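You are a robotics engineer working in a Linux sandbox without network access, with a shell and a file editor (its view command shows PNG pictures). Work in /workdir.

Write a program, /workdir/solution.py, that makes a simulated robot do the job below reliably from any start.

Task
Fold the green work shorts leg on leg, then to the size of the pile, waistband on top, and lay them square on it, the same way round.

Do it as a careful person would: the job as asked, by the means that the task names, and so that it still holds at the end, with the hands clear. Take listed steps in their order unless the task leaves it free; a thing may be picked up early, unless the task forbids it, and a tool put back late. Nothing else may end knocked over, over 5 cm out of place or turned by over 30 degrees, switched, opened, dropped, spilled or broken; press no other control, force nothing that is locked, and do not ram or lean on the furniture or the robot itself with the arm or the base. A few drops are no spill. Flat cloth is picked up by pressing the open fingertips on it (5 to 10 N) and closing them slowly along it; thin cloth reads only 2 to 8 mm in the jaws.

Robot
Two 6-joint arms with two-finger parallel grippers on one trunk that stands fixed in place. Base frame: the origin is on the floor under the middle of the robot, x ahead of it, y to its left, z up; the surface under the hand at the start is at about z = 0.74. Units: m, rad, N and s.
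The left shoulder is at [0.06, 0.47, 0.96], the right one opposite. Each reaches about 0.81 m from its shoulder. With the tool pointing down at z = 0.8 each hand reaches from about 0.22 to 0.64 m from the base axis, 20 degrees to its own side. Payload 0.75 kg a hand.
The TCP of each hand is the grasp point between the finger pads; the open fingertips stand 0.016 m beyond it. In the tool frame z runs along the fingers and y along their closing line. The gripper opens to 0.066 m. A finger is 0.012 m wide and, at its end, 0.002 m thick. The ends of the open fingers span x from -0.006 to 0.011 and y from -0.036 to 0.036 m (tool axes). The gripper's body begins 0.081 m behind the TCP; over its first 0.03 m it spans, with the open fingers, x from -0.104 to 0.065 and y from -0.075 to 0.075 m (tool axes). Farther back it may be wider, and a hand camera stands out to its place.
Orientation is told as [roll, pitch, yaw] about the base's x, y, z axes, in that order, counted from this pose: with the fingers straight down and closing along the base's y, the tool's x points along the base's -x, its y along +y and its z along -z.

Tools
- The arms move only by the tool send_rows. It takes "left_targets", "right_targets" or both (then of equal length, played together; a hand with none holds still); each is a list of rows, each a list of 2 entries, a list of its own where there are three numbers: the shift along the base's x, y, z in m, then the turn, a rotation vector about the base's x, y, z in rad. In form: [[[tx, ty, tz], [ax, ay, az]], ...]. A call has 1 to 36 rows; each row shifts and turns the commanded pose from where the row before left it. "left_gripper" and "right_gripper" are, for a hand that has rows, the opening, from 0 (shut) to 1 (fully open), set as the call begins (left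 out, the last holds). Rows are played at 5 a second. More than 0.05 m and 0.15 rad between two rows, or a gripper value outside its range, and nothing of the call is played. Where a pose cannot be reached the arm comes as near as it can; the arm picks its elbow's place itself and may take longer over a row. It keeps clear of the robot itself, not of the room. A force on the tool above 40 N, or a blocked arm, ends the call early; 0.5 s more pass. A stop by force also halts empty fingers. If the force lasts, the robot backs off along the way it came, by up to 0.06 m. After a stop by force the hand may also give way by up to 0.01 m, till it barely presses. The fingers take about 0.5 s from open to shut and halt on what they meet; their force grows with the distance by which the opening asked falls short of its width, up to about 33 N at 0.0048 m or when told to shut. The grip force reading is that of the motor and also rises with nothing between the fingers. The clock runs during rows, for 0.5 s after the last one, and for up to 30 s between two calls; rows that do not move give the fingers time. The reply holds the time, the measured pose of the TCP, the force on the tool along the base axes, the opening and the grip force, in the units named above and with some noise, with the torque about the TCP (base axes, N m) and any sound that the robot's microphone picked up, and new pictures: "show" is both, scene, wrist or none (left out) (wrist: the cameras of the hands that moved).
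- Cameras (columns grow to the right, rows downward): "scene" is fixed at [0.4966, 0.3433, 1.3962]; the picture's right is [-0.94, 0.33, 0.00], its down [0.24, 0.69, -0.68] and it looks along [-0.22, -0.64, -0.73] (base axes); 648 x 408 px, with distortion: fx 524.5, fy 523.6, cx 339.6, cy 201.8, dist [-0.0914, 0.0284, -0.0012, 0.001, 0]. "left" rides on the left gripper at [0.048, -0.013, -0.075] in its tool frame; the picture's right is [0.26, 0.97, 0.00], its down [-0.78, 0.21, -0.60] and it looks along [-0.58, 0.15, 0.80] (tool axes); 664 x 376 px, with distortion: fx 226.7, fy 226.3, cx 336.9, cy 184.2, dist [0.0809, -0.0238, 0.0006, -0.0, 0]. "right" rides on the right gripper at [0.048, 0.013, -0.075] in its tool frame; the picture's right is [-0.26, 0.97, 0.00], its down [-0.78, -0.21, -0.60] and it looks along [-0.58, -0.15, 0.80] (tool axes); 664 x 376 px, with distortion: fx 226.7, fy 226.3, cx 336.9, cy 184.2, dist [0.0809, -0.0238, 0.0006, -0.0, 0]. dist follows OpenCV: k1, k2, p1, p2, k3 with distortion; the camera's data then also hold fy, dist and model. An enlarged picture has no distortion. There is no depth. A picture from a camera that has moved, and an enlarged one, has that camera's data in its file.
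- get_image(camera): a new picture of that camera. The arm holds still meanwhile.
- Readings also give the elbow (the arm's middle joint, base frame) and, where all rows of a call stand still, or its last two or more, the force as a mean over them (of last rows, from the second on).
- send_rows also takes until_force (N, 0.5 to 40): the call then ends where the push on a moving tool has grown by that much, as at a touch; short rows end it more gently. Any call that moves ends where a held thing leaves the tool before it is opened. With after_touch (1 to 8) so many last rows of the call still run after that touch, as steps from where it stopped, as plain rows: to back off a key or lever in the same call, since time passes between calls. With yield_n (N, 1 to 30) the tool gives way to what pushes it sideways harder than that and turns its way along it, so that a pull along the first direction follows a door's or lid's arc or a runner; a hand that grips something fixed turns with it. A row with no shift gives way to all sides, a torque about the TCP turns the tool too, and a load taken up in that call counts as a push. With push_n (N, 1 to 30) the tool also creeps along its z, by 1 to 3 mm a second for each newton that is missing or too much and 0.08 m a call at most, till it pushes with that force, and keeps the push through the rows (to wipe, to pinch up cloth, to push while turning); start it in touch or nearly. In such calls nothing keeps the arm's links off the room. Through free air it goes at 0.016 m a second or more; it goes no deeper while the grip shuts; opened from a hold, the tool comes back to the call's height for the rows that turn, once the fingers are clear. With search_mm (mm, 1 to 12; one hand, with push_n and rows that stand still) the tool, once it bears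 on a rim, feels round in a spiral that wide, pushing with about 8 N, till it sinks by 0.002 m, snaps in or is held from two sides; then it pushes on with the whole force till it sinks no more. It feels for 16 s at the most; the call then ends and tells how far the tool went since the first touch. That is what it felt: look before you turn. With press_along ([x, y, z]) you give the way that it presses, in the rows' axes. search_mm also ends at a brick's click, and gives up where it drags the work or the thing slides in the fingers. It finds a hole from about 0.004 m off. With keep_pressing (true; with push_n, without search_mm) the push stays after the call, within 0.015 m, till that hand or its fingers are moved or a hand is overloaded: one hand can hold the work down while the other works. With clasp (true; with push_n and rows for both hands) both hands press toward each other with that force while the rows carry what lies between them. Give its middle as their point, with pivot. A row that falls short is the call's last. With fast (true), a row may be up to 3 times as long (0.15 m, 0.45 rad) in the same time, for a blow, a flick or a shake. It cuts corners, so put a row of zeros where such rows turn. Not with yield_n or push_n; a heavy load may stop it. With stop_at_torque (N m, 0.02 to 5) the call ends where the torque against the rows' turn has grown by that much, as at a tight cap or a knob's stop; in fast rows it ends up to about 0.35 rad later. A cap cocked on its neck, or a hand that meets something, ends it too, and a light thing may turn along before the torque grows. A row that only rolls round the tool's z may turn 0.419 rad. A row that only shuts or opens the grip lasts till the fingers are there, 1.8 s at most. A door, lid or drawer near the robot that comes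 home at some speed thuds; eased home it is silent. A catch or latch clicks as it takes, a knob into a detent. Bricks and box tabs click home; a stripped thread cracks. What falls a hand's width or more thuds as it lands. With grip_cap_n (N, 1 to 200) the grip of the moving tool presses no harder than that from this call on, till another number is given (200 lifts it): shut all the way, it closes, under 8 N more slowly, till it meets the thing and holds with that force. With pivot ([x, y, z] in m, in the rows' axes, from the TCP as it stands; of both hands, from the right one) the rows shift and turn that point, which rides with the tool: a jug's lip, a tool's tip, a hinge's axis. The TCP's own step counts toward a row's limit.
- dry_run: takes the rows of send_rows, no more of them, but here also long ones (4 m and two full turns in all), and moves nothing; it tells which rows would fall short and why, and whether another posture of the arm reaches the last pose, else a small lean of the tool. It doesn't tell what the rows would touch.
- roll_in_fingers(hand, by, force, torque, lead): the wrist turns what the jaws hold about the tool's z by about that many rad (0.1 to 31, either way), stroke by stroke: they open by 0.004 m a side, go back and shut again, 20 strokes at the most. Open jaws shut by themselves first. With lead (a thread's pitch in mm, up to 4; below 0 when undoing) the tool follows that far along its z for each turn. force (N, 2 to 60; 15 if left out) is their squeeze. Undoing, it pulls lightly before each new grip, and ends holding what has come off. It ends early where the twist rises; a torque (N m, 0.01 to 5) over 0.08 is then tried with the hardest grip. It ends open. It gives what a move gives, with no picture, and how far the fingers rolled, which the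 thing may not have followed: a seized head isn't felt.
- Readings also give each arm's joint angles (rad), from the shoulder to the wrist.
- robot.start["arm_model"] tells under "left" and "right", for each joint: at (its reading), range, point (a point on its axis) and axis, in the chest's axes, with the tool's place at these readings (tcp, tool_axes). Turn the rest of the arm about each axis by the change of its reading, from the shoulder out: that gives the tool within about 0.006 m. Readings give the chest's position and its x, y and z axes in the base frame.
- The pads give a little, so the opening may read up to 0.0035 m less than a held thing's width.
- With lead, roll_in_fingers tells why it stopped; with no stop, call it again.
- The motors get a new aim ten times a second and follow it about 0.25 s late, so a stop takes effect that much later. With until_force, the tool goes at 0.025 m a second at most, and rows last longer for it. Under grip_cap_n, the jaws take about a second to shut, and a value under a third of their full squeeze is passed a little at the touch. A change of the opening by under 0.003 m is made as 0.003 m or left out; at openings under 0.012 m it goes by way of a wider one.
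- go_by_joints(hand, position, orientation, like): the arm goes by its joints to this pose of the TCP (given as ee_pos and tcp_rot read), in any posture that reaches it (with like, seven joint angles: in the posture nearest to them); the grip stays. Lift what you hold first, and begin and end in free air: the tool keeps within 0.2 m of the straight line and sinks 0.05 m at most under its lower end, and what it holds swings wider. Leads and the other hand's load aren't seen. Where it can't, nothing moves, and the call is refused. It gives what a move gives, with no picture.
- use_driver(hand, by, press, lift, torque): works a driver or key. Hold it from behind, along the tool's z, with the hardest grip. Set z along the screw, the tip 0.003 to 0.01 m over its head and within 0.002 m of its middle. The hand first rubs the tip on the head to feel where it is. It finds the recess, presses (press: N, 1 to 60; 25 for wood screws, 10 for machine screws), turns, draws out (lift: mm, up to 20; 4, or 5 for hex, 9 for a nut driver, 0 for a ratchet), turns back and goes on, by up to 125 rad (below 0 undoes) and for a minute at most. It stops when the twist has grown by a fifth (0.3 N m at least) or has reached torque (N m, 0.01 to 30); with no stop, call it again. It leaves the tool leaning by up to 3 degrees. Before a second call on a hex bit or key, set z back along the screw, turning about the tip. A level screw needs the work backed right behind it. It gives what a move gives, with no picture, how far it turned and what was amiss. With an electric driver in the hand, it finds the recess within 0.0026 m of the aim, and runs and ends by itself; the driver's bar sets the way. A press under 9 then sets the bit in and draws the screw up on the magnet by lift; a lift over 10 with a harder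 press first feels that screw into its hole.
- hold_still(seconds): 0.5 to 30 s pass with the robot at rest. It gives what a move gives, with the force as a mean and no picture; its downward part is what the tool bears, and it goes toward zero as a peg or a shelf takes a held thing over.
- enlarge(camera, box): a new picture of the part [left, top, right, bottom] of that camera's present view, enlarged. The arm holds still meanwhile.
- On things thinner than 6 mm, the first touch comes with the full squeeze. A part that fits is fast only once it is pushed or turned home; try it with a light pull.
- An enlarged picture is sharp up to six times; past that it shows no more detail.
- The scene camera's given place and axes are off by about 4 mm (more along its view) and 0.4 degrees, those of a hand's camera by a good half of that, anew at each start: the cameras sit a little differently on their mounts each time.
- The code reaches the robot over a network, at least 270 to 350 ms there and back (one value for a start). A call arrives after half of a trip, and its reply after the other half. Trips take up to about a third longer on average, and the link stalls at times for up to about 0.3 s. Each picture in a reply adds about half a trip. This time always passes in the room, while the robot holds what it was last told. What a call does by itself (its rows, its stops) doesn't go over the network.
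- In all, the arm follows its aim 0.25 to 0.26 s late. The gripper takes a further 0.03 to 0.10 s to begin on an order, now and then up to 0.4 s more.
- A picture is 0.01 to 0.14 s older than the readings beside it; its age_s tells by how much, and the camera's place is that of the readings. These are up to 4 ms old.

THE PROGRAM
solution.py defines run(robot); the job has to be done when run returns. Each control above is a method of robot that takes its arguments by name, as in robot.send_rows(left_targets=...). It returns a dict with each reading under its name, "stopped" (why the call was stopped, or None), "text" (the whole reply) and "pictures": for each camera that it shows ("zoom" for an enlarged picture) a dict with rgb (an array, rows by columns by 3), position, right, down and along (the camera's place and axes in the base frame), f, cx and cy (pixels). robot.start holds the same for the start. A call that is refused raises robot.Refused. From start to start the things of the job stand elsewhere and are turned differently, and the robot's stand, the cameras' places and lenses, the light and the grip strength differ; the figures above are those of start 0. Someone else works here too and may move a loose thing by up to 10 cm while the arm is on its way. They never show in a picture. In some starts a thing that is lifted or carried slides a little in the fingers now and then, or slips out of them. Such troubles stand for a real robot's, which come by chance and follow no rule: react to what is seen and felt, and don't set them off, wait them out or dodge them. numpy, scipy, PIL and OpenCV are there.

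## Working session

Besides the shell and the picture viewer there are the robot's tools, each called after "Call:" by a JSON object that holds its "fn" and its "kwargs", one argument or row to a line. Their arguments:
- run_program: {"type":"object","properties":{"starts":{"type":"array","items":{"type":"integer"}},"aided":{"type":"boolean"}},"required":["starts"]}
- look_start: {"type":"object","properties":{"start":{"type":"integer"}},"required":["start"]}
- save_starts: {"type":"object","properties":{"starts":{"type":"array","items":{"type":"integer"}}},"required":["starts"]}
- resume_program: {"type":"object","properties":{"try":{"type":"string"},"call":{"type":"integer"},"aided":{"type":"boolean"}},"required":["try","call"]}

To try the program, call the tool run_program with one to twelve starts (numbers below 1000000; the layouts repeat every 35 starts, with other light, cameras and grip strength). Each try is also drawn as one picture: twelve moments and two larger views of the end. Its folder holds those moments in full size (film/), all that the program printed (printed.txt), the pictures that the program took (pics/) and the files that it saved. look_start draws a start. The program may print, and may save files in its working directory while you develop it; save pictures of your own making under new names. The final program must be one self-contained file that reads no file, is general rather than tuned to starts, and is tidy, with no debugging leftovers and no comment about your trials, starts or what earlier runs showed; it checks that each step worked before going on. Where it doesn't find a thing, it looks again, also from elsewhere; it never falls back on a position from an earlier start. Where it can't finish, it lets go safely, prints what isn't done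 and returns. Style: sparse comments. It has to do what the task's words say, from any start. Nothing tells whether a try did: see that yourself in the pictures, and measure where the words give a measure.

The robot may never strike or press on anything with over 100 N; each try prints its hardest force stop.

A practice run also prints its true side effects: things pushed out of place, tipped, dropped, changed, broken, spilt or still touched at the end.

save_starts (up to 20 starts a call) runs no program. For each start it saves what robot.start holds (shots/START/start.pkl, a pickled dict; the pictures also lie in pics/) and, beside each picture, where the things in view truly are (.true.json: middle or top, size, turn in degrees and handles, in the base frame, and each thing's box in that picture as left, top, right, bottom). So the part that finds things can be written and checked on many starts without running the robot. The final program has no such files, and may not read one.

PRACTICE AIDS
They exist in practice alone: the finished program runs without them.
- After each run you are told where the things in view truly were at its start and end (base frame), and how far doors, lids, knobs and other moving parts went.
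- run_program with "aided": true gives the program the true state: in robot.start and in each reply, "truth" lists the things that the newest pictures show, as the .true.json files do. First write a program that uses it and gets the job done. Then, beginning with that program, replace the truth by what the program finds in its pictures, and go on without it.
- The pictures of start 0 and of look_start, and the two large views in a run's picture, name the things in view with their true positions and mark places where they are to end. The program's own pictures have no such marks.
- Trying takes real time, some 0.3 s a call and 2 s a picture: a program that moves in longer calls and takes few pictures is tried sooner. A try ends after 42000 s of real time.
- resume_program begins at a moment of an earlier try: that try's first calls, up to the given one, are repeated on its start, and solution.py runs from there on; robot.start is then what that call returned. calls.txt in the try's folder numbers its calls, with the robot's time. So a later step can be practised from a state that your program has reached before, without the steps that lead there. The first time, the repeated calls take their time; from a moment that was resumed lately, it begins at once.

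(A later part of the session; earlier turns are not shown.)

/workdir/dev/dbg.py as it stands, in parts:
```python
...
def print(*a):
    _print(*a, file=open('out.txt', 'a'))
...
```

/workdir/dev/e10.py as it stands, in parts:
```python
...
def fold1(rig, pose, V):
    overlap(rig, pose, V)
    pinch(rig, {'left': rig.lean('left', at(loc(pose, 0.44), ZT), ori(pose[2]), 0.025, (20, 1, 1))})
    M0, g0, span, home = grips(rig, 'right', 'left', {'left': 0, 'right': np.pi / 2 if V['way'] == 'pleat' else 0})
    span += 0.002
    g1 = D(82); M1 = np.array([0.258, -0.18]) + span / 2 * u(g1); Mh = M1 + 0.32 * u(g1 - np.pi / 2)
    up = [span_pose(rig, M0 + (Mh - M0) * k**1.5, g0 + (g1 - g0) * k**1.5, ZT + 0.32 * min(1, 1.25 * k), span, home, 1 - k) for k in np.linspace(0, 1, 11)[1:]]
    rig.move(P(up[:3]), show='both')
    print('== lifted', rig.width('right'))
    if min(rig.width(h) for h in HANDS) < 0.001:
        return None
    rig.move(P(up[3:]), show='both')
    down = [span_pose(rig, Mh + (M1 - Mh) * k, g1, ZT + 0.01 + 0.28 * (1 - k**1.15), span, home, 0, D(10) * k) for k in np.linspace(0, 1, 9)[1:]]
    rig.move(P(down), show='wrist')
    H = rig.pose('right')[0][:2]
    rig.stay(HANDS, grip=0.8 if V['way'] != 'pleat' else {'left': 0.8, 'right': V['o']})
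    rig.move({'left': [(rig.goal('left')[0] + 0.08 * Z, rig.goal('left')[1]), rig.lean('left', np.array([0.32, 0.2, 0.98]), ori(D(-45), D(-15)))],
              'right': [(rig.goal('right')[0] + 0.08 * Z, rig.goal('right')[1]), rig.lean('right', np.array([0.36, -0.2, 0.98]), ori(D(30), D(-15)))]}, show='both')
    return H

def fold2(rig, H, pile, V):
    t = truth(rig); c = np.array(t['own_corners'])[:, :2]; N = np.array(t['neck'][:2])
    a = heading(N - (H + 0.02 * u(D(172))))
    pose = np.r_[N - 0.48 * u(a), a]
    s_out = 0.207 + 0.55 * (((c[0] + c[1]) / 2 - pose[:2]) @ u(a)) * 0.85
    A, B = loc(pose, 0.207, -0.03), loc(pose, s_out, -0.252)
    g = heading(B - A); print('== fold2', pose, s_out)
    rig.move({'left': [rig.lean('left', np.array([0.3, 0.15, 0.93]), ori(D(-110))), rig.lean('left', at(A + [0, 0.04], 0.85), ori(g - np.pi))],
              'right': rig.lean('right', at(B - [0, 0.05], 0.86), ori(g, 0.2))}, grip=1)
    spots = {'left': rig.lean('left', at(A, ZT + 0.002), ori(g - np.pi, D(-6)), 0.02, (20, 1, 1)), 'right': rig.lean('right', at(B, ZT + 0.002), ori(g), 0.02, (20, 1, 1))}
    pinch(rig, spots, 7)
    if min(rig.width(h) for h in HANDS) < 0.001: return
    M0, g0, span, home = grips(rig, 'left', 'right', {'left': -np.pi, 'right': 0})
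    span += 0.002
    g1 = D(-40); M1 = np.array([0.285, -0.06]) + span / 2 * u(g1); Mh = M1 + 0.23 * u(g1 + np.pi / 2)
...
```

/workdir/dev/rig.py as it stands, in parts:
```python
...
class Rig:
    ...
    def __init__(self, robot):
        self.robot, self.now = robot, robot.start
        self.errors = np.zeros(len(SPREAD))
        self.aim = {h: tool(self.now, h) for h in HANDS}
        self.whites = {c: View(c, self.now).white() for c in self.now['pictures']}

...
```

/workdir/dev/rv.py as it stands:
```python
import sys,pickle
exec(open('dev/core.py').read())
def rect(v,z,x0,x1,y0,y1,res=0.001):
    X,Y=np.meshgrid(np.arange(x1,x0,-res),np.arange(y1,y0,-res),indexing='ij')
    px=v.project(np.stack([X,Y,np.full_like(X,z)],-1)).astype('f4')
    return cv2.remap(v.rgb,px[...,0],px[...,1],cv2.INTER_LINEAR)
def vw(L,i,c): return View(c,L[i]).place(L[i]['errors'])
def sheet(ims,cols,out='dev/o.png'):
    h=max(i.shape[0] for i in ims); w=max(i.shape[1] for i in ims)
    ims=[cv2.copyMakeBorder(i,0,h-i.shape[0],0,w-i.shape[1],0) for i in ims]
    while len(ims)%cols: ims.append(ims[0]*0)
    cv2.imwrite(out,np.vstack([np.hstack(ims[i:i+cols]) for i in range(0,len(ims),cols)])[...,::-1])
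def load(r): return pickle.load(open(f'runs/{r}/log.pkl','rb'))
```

View /workdir/dev/o.png

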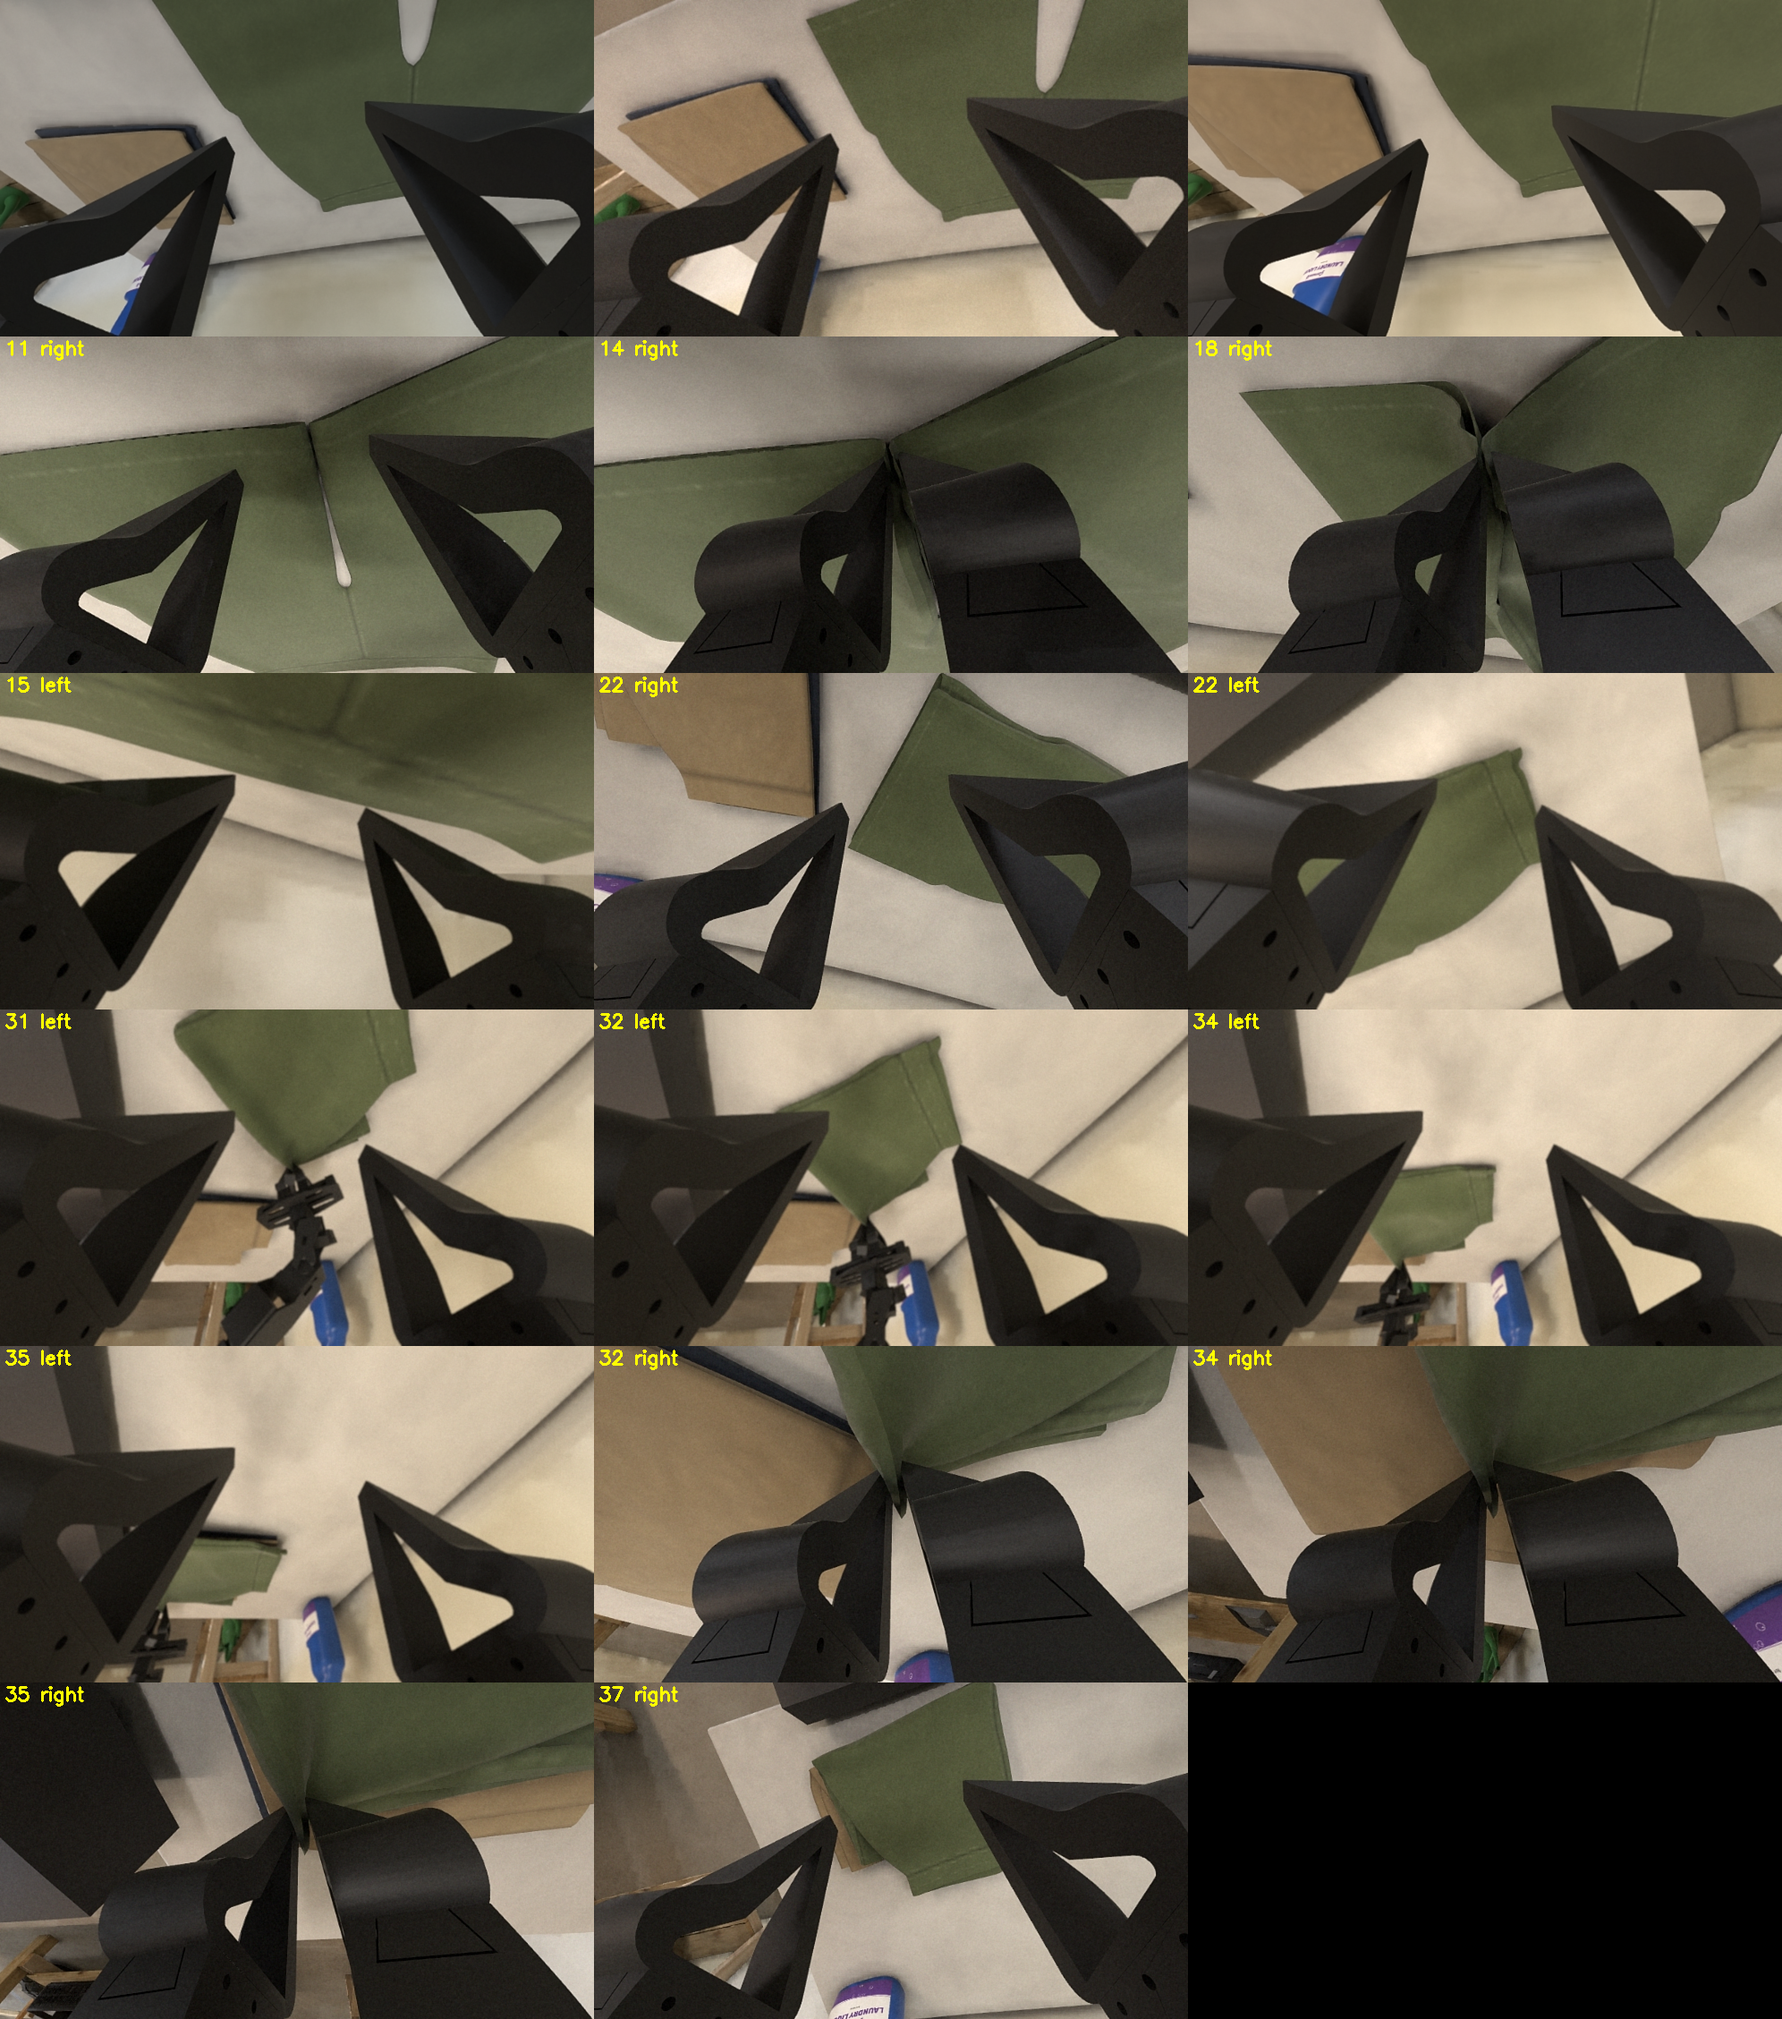

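```bash
cd /workdir; cat > /tmp/c.py <<'EOF'
exec(open('dev/rv.py').read())
import re
A=[]
for s in (1,36,71,316,176,211,351):
    r=f'015_start{s}'; L=load(r); txt=open(f'runs/{r}/out.txt').read()
    j=int(re.findall(r'\[(\d+) ',txt[:txt.index('== lifted')])[-1])
    idx=[i for i in range(9,j) if 'right' in L[i]['pictures']]
    idx=idx[-5:]; row=[]
    for i in idx:
        im=L[i]['pictures']['right']['rgb'][:260,110:560].copy(); cv2.putText(im,f"{s}:{i+1} w{L[i]['right_width']}",(5,20),0,0.6,(255,255,0),2); row.append(im)
    A+=[row[0]*0]*(5-len(row))+row
sheet([np.clip(i*1.5,0,255).astype('u1') for i in A],5)
EOF
python3 /tmp/c.py
```

```text
(no output)
```

View /workdir/dev/o.png

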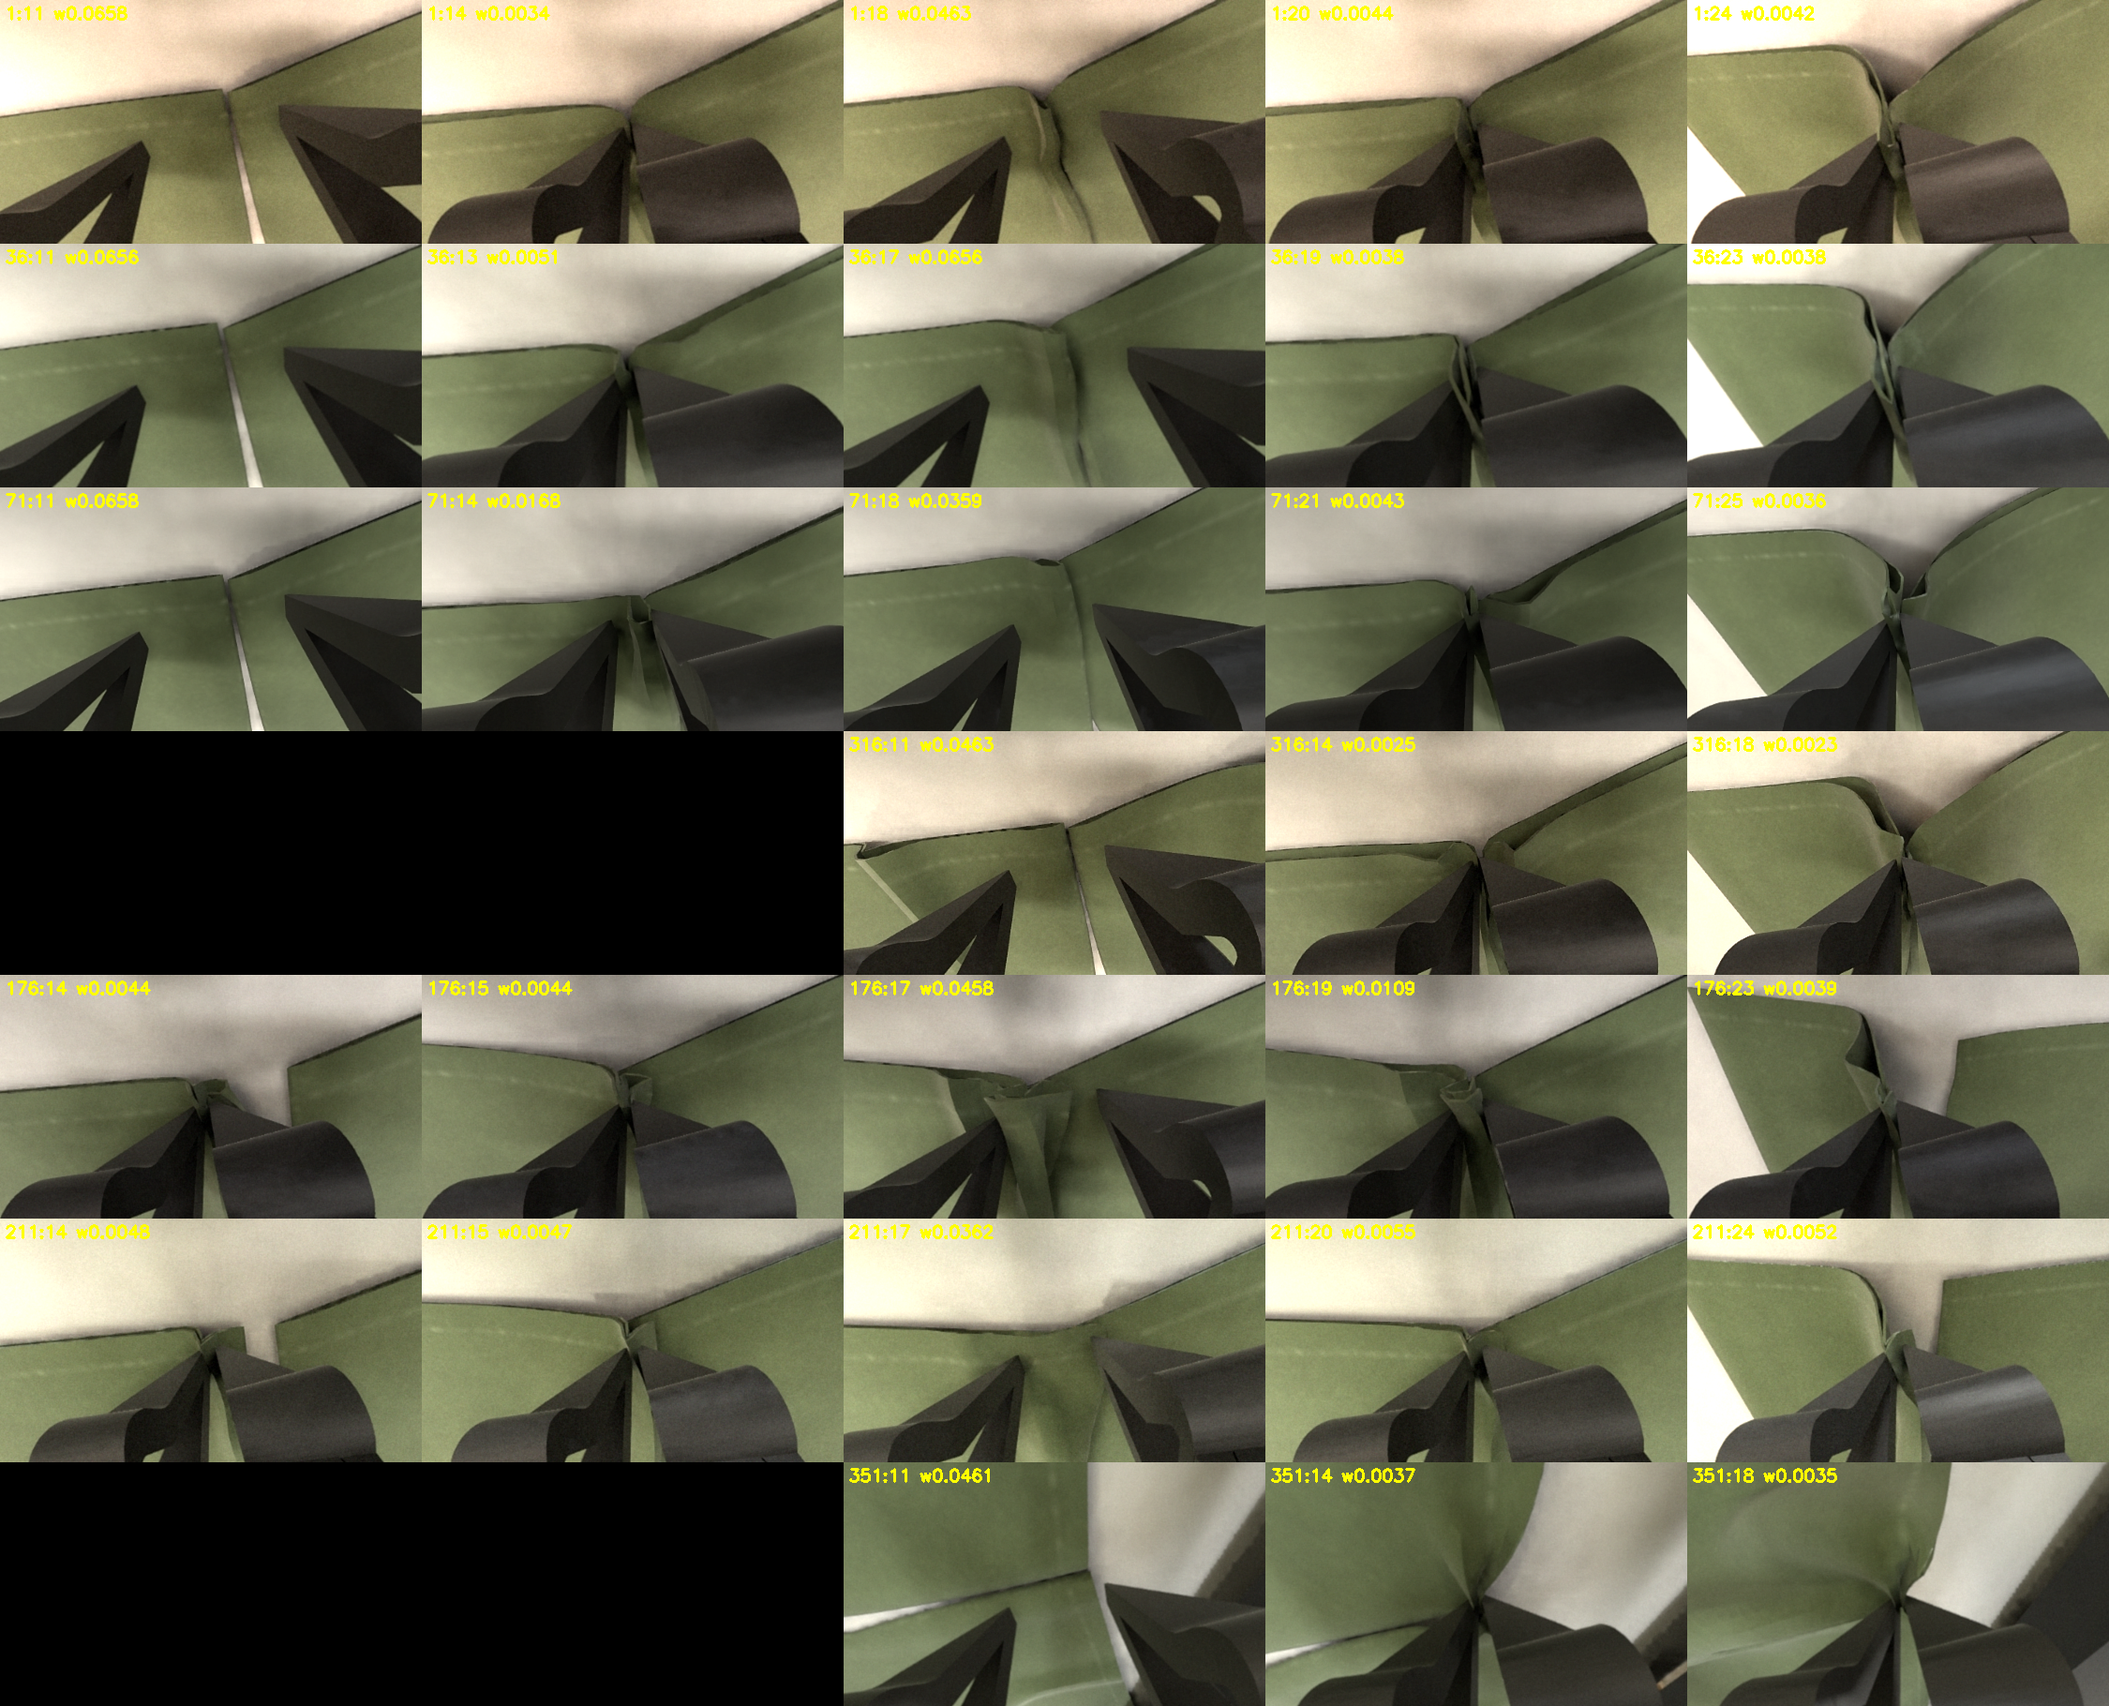

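```bash
cd /workdir; cat dev/e9.py | head -60; cat > /tmp/c.py <<'EOF'
exec(open('dev/rv.py').read())
import re
A=[]
for s in (1,36,71,106,141,176,211,246,281,316,351,386):
    r=f'014_start{s}'; L=load(r); txt=open(f'runs/{r}/out.txt').read(); print(s,txt.split('\n')[0])
    idx=[i for i in range(1,len(L)) if 'right' in L[i]['pictures']]
    idx=idx[:3]; row=[]
    for i in idx:
        im=L[i]['pictures']['right']['rgb'][:230,160:510].copy(); cv2.putText(im,f"{s}:{i+1} w{L[i]['right_width']}",(5,20),0,0.6,(255,255,0),2); row.append(im)
    A+=[row[0]*0]*(3-len(row))+row
sheet([np.clip(i*1.5,0,255).astype('u1') for i in A],6)
EOF
python3 /tmp/c.py
```

```text
def hemspot(rig, s=0.037):
    t = truth(rig); c = np.array(t['own_corners'])[:, :2]; pose = tframe(t)
    Q = (c[0] + c[1]) / 2
    sag = (0.634 - np.linalg.norm(c[0] - c[1])) * 0.6
    return at(Q + (s + sag) * u(pose[2]), ZT), ori(pose[2])

def level(rig, h, spot, force, pre):
    p, R = spot
    rig.move({h: (p + 0.012 * Z, R @ turn([pre, 0, 0]))}, step=0.03)
    rig.settle([h])
    rig.move({h: (p + 0.004 * Z, R @ turn([pre, 0, 0]))}, step=0.015, hold=3, push_n=force, press_along=[0, 0, -1])
    first = None
    for k in range(4):
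        e = np.arcsin(R[2, 1]) - np.arcsin(rig.pose(h)[1][2, 1])
        first = e if first is None else first
        if abs(e) < D(0.25): break
        q, C = rig.goal(h)
        rig.move({h: (q, C @ turn([-e * (1.0 if k else 1.2), 0, 0]))}, hold=1, push_n=force, press_along=[0, 0, -1])
    return first

def run(robot):
    table = {1: ('A', 8, (0, -0.8, 0.8)), 36: ('A', 8, (-0.5, 0.5, 0)), 71: ('A', 14, (0, 0.8, -0.8)), 106: ('A', 14, (-0.8, 0, 1.5)), 141: ('A', 20, (0, 1.5, -0.8)), 176: ('A', 20, (0.8, -1.5, 0)),
             211: ('B', 8, (0, -0.8, 0.8)), 246: ('B', 8, (0.5, -0.5, 0)), 281: ('B', 14, (0, 0.8, -0.8)), 316: ('B', 14, (-0.8, 0, 1.5)), 351: ('B', 20, (0, 1.5, -0.8)), 386: ('B', 20, (0.8, -1.5, 0))}
    cfg, force, rolls = table[variant(robot, table)]; print(cfg, force, rolls)
    rig = Rig(robot)
    try:
        pose = survey(rig)
        if cfg == 'A':
            slide(rig, pose, np.array([0.235, 0.02, D(24)]))
        else:
            slide(rig, pose, np.array([0.28, 0.03, D(25)]))
            slide(rig, tframe(truth(rig)), np.array([0.33, -0.03, D(48)]))
        pose = tframe(truth(rig)); R = ori(pose[2])
        stroke(rig, {h: [rig.lean(h, at(loc(pose, 0.11, g * l), ZT), R, 0.02) for l in (0.165, 0.125)] for h, g in zip(HANDS, (1, -1))}, step=0.015)
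        rig.move({'left': rig.lean('left', at(loc(pose, 0.44), 0.86), ori(pose[2]))}, grip=1)
        pre = 0.0
        for roll in rolls:
            p, R = hemspot(rig)
            R = R @ turn([-D(roll), 0, 0])
            print('== attempt', roll, angs(R), 'strain', rig.strain('right', p, R, 0.02))
            rig.move({'right': rig.lean('right', p + 0.05 * Z, R)}, grip=1, show='wrist')
            e = level(rig, 'right', (p, R), force, pre)
            pre -= 0.8 * e
            rig.stay(['right'], grip=0, show='wrist')
            q, C = rig.goal('right')
            rig.move({'right': (q + 0.075 * Z, C)}, show='wrist', step=0.04)
            print('== result', roll, rig.width('right'))
            if roll == rolls[-1]: break
            rig.move({'right': (q + 0.012 * Z, C)}, hold=2, push_n=4, press_along=[0, 0, -1])
            rig.stay(['right'], grip=0.9)
            rig.rise(['right'], 0.06, show='wrist')
    finally:
        save()
1 A 8 (0, -0.8, 0.8)
36 A 8 (-0.5, 0.5, 0)
71 A 14 (0, 0.8, -0.8)
106 A 14 (-0.8, 0, 1.5)
141 A 20 (0, 1.5, -0.8)
176 A 20 (0.8, -1.5, 0)
211 B 8 (0, -0.8, 0.8)
246 B 8 (0.5, -0.5, 0)
281 B 14 (0, 0.8, -0.8)
316 B 14 (-0.8, 0, 1.5)
351 B 20 (0, 1.5, -0.8)
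386 B 20 (0.8, -1.5, 0)
```

View /workdir/dev/o.png

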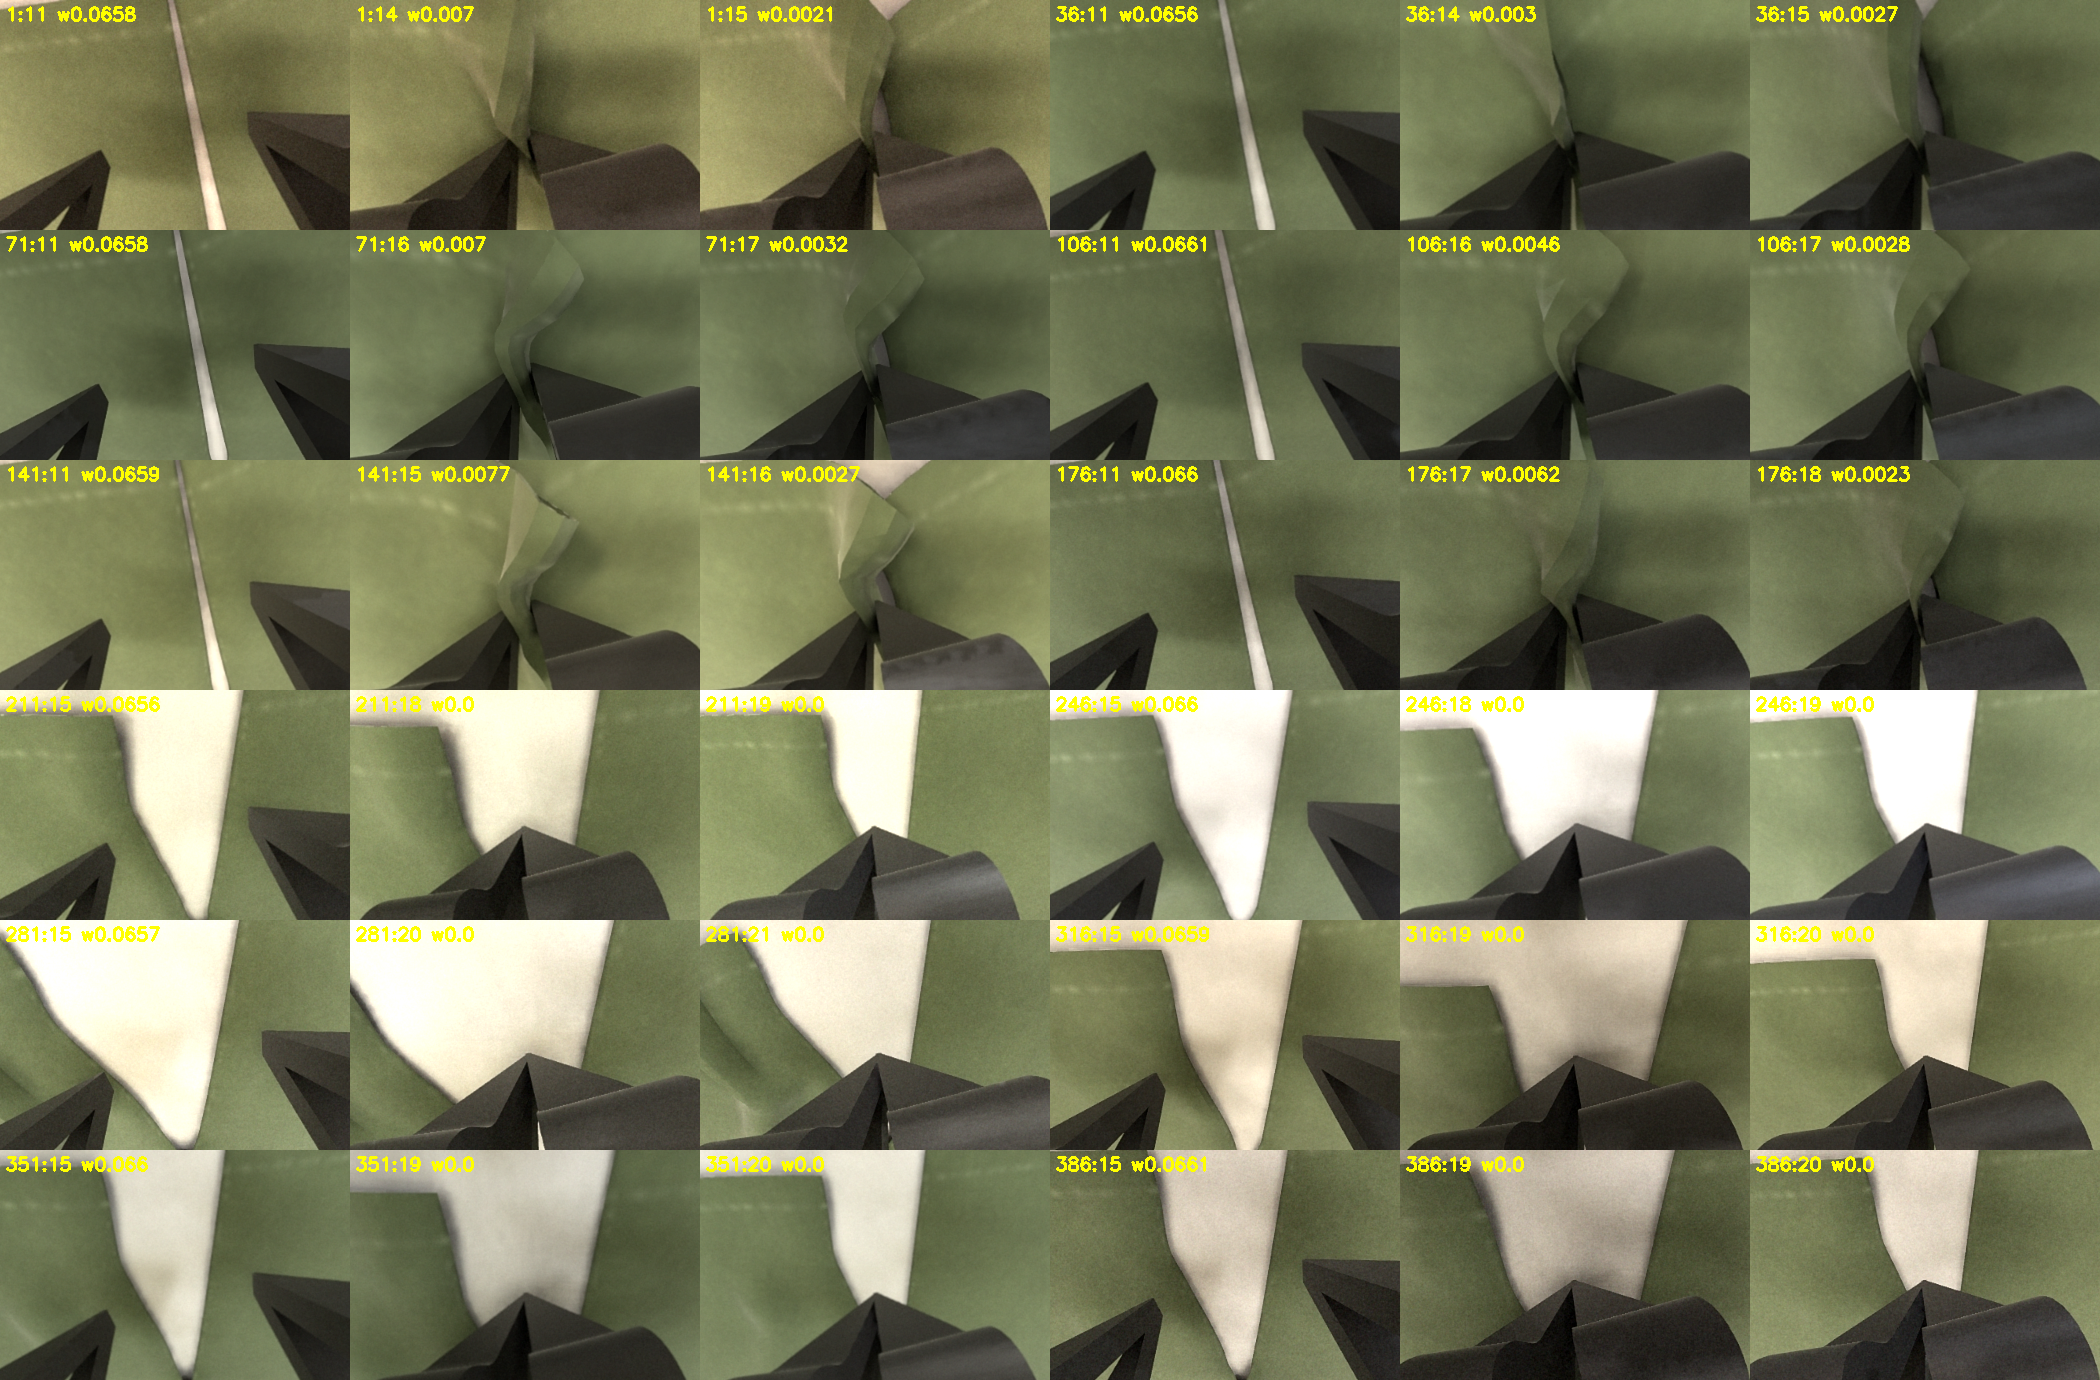

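```bash
cd /workdir; cat > /tmp/c.py <<'EOF'
exec(open('dev/rv.py').read())
import re
A=[]
for s in (1,36,71,106,141,316,386):
    r=f'015_start{s}'; L=load(r); txt=open(f'runs/{r}/out.txt').read()
    j=int(re.findall(r'\[(\d+) ',txt[:txt.index('== fold2')])[-1])
    idx=[i for i in range(j,len(L)) if 'right' in L[i]['pictures']][:3]; row=[]
    T=txt[txt.index('== fold2'):].split('\n')
    k=[n for n,l in enumerate(T) if 'stay<pinch' in l][0]; print(s); print('\n'.join(l[:130] for l in T[k-2:k+3] if l[0]!='['))
    for c in ('left','right'):
      for i in idx+idx[-1:]*(3-len(idx)):
        im=L[i]['pictures'][c]['rgb'][:260,150:510].copy(); cv2.putText(im,f"{s}:{i+1} {c[0]} w{L[i][c+'_width']}",(5,20),0,0.6,(255,255,0),2); row.append(im)
    A+=row
sheet([np.clip(i*1.5,0,255).astype('u1') for i in A],6)
EOF
python3 /tmp/c.py
```

```text
1
    l [ 0.297 -0.012  0.743] [171.5  -1.9   0.1] err [ 2. -4.  8.] [-1.   0.8 -0.2] F [-5.5, 12.6, 9.5] Tx -0.15 w 0.0658
    r [ 0.52  -0.038  0.753] [-8.4 21.5  0.2] err [5. 3. 8.] [-1.  -1.1 -0.1] F [-15.6, -19.0, 11.6] Tx 0.12 w 0.0658
    l [ 0.298 -0.013  0.744] [171.6  -2.1   0.1] err [ 3. -5.  9.] [-1.   1.  -0.3] F [-1.9, 2.4, 9.8] Tx 0.08 w 0.0073
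    r [ 0.521 -0.036  0.753] [-8.7 21.7  0.7] err [6. 5. 8.] [-1.3 -1.3  0.3] F [7.6, 7.3, 9.6] Tx 0.33 w 0.0044
36
    l [ 0.301 -0.006  0.745] [168.8  -4.   -0.2] err [ 3. -4.  8.] [-0.7  0.8  0. ] F [-3.8, 9.5, 9.8] Tx -0.05 w 0.0659
    r [ 0.517 -0.044  0.746] [-10.7  20.6   0. ] err [1. 1. 8.] [ 0.1 -0.9 -0.4] F [-13.0, -15.1, 12.4] Tx 0.38 w 0.0659
    l [ 0.302 -0.007  0.745] [169.1  -4.1   0.1] err [ 4. -5.  9.] [-0.9  1.  -0.2] F [-2.8, 8.5, 10.3] Tx -0.17 w 0.0078
    r [ 0.52  -0.043  0.746] [-10.5  21.    0.6] err [4. 2. 8.] [-0.5 -1.4 -0.4] F [3.8, 5.5, 11.5] Tx 0.32 w 0.0
71
    l [ 0.299 -0.009  0.742] [172.   -3.6   0.1] err [ 3. -4.  8.] [-1.1  0.6 -0.3] F [-5.0, 12.0, 10.6] Tx -0.08 w 0.066
    r [ 0.519 -0.036  0.748] [-7.8 22.7  0.1] err [2. 1. 8.] [-0.4 -0.8 -0.5] F [-15.0, -18.5, 11.4] Tx 0.11 w 0.066
    l [ 0.3   -0.01   0.742] [172.2  -3.7   0. ] err [ 4. -4.  8.] [-1.   0.7 -0.5] F [-2.9, 7.9, 9.8] Tx -0.13 w 0.0075
    r [ 0.52  -0.037  0.747] [-8.  22.8  0. ] err [4. 0. 8.] [-0.2 -0.9 -0.3] F [-5.9, -7.0, 9.5] Tx 0.13 w 0.0019
106
    l [ 0.305 -0.028  0.748] [168.3  -6.6   0.3] err [ 3. -3.  8.] [-0.8  0.6  0.1] F [-1.9, 5.7, 10.2] Tx -0.15 w 0.0658
    r [ 0.523 -0.065  0.747] [-11.8  10.3   0.2] err [4. 4. 8.] [-1.3 -0.7  0.3] F [-18.0, -18.3, 9.3] Tx 0.02 w 0.0661
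    l [ 0.305 -0.029  0.748] [168.6  -6.7   0.1] err [ 3. -3.  9.] [-0.5  0.7 -0.1] F [-1.5, 4.9, 8.6] Tx -0.24 w 0.0073
    r [ 0.526 -0.065  0.746] [-11.6  10.9   0.5] err [6. 5. 7.] [-1.6 -1.2  0.2] F [11.4, 11.9, 11.2] Tx 0.43 w 0.0105
141
    l [ 0.298 -0.027  0.743] [170.4  -3.3   0.1] err [ 2. -4.  8.] [-1.2  0.9 -0.3] F [-5.3, 12.4, 10.7] Tx -0.1 w 0.0659
    r [ 0.518 -0.055  0.747] [-9.7 12.7 -0.3] err [3. 6. 8.] [-1.4 -0.9 -0.2] F [-17.4, -18.4, 10.8] Tx -0.43 w 0.0658
    l [ 0.299 -0.028  0.744] [170.3  -3.7  -0.1] err [ 3. -5.  8.] [-0.9  1.3 -0.2] F [-2.8, 6.4, 10.4] Tx -0.11 w 0.008
    r [ 0.518 -0.056  0.747] [-10.1  12.8  -0.3] err [4. 6. 8.] [-1.4 -1.   0.2] F [-7.0, -7.2, 10.8] Tx 0.08 w 0.0037
316
    l [ 0.299 -0.007  0.744] [171.1  -2.2   0.3] err [ 3. -5.  8.] [-1.3  1.  -0. ] F [-5.0, 12.1, 9.2] Tx -0.17 w 0.0661
    r [ 0.518 -0.032  0.753] [-7.9 26.9  0.6] err [2. 4. 8.] [-1.1 -1.2 -0.6] F [-12.2, -15.5, 11.5] Tx 0.03 w 0.0659
    l [ 0.301 -0.008  0.745] [171.3  -2.5  -0. ] err [ 4. -5.  9.] [-1.   1.3 -0.2] F [1.5, -0.4, 11.9] Tx 0.38 w 0.0083
    r [ 0.519 -0.034  0.754] [-8.6 26.8  0.5] err [3. 3. 8.] [-0.7 -1.1 -0. ] F [-10.7, -13.1, 11.2] Tx -0.16 w 0.0043
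386
    l [ 0.305 -0.013  0.748] [169.4  -6.8   0.2] err [ 3. -5.  8.] [-0.9  1.1  0.3] F [-5.7, 12.0, 10.0] Tx -0.16 w 0.0658
    r [ 0.522 -0.045  0.752] [-9.9 21.2  0.5] err [2. 3. 8.] [-0.7 -0.9 -0.3] F [-3.9, -5.4, 11.4] Tx 0.39 w 0.0661
    l [ 0.304 -0.014  0.748] [169.3  -6.8   0.1] err [ 3. -6.  8.] [-0.8  1.2  0.4] F [-1.1, 4.6, 9.0] Tx -0.11 w 0.0067
    r [ 0.523 -0.044  0.753] [-10.1  21.2   0.7] err [3. 4. 9.] [-0.9 -0.9 -0. ] F [-8.1, -10.9, 8.7] Tx -0.33 w 0.0062
```

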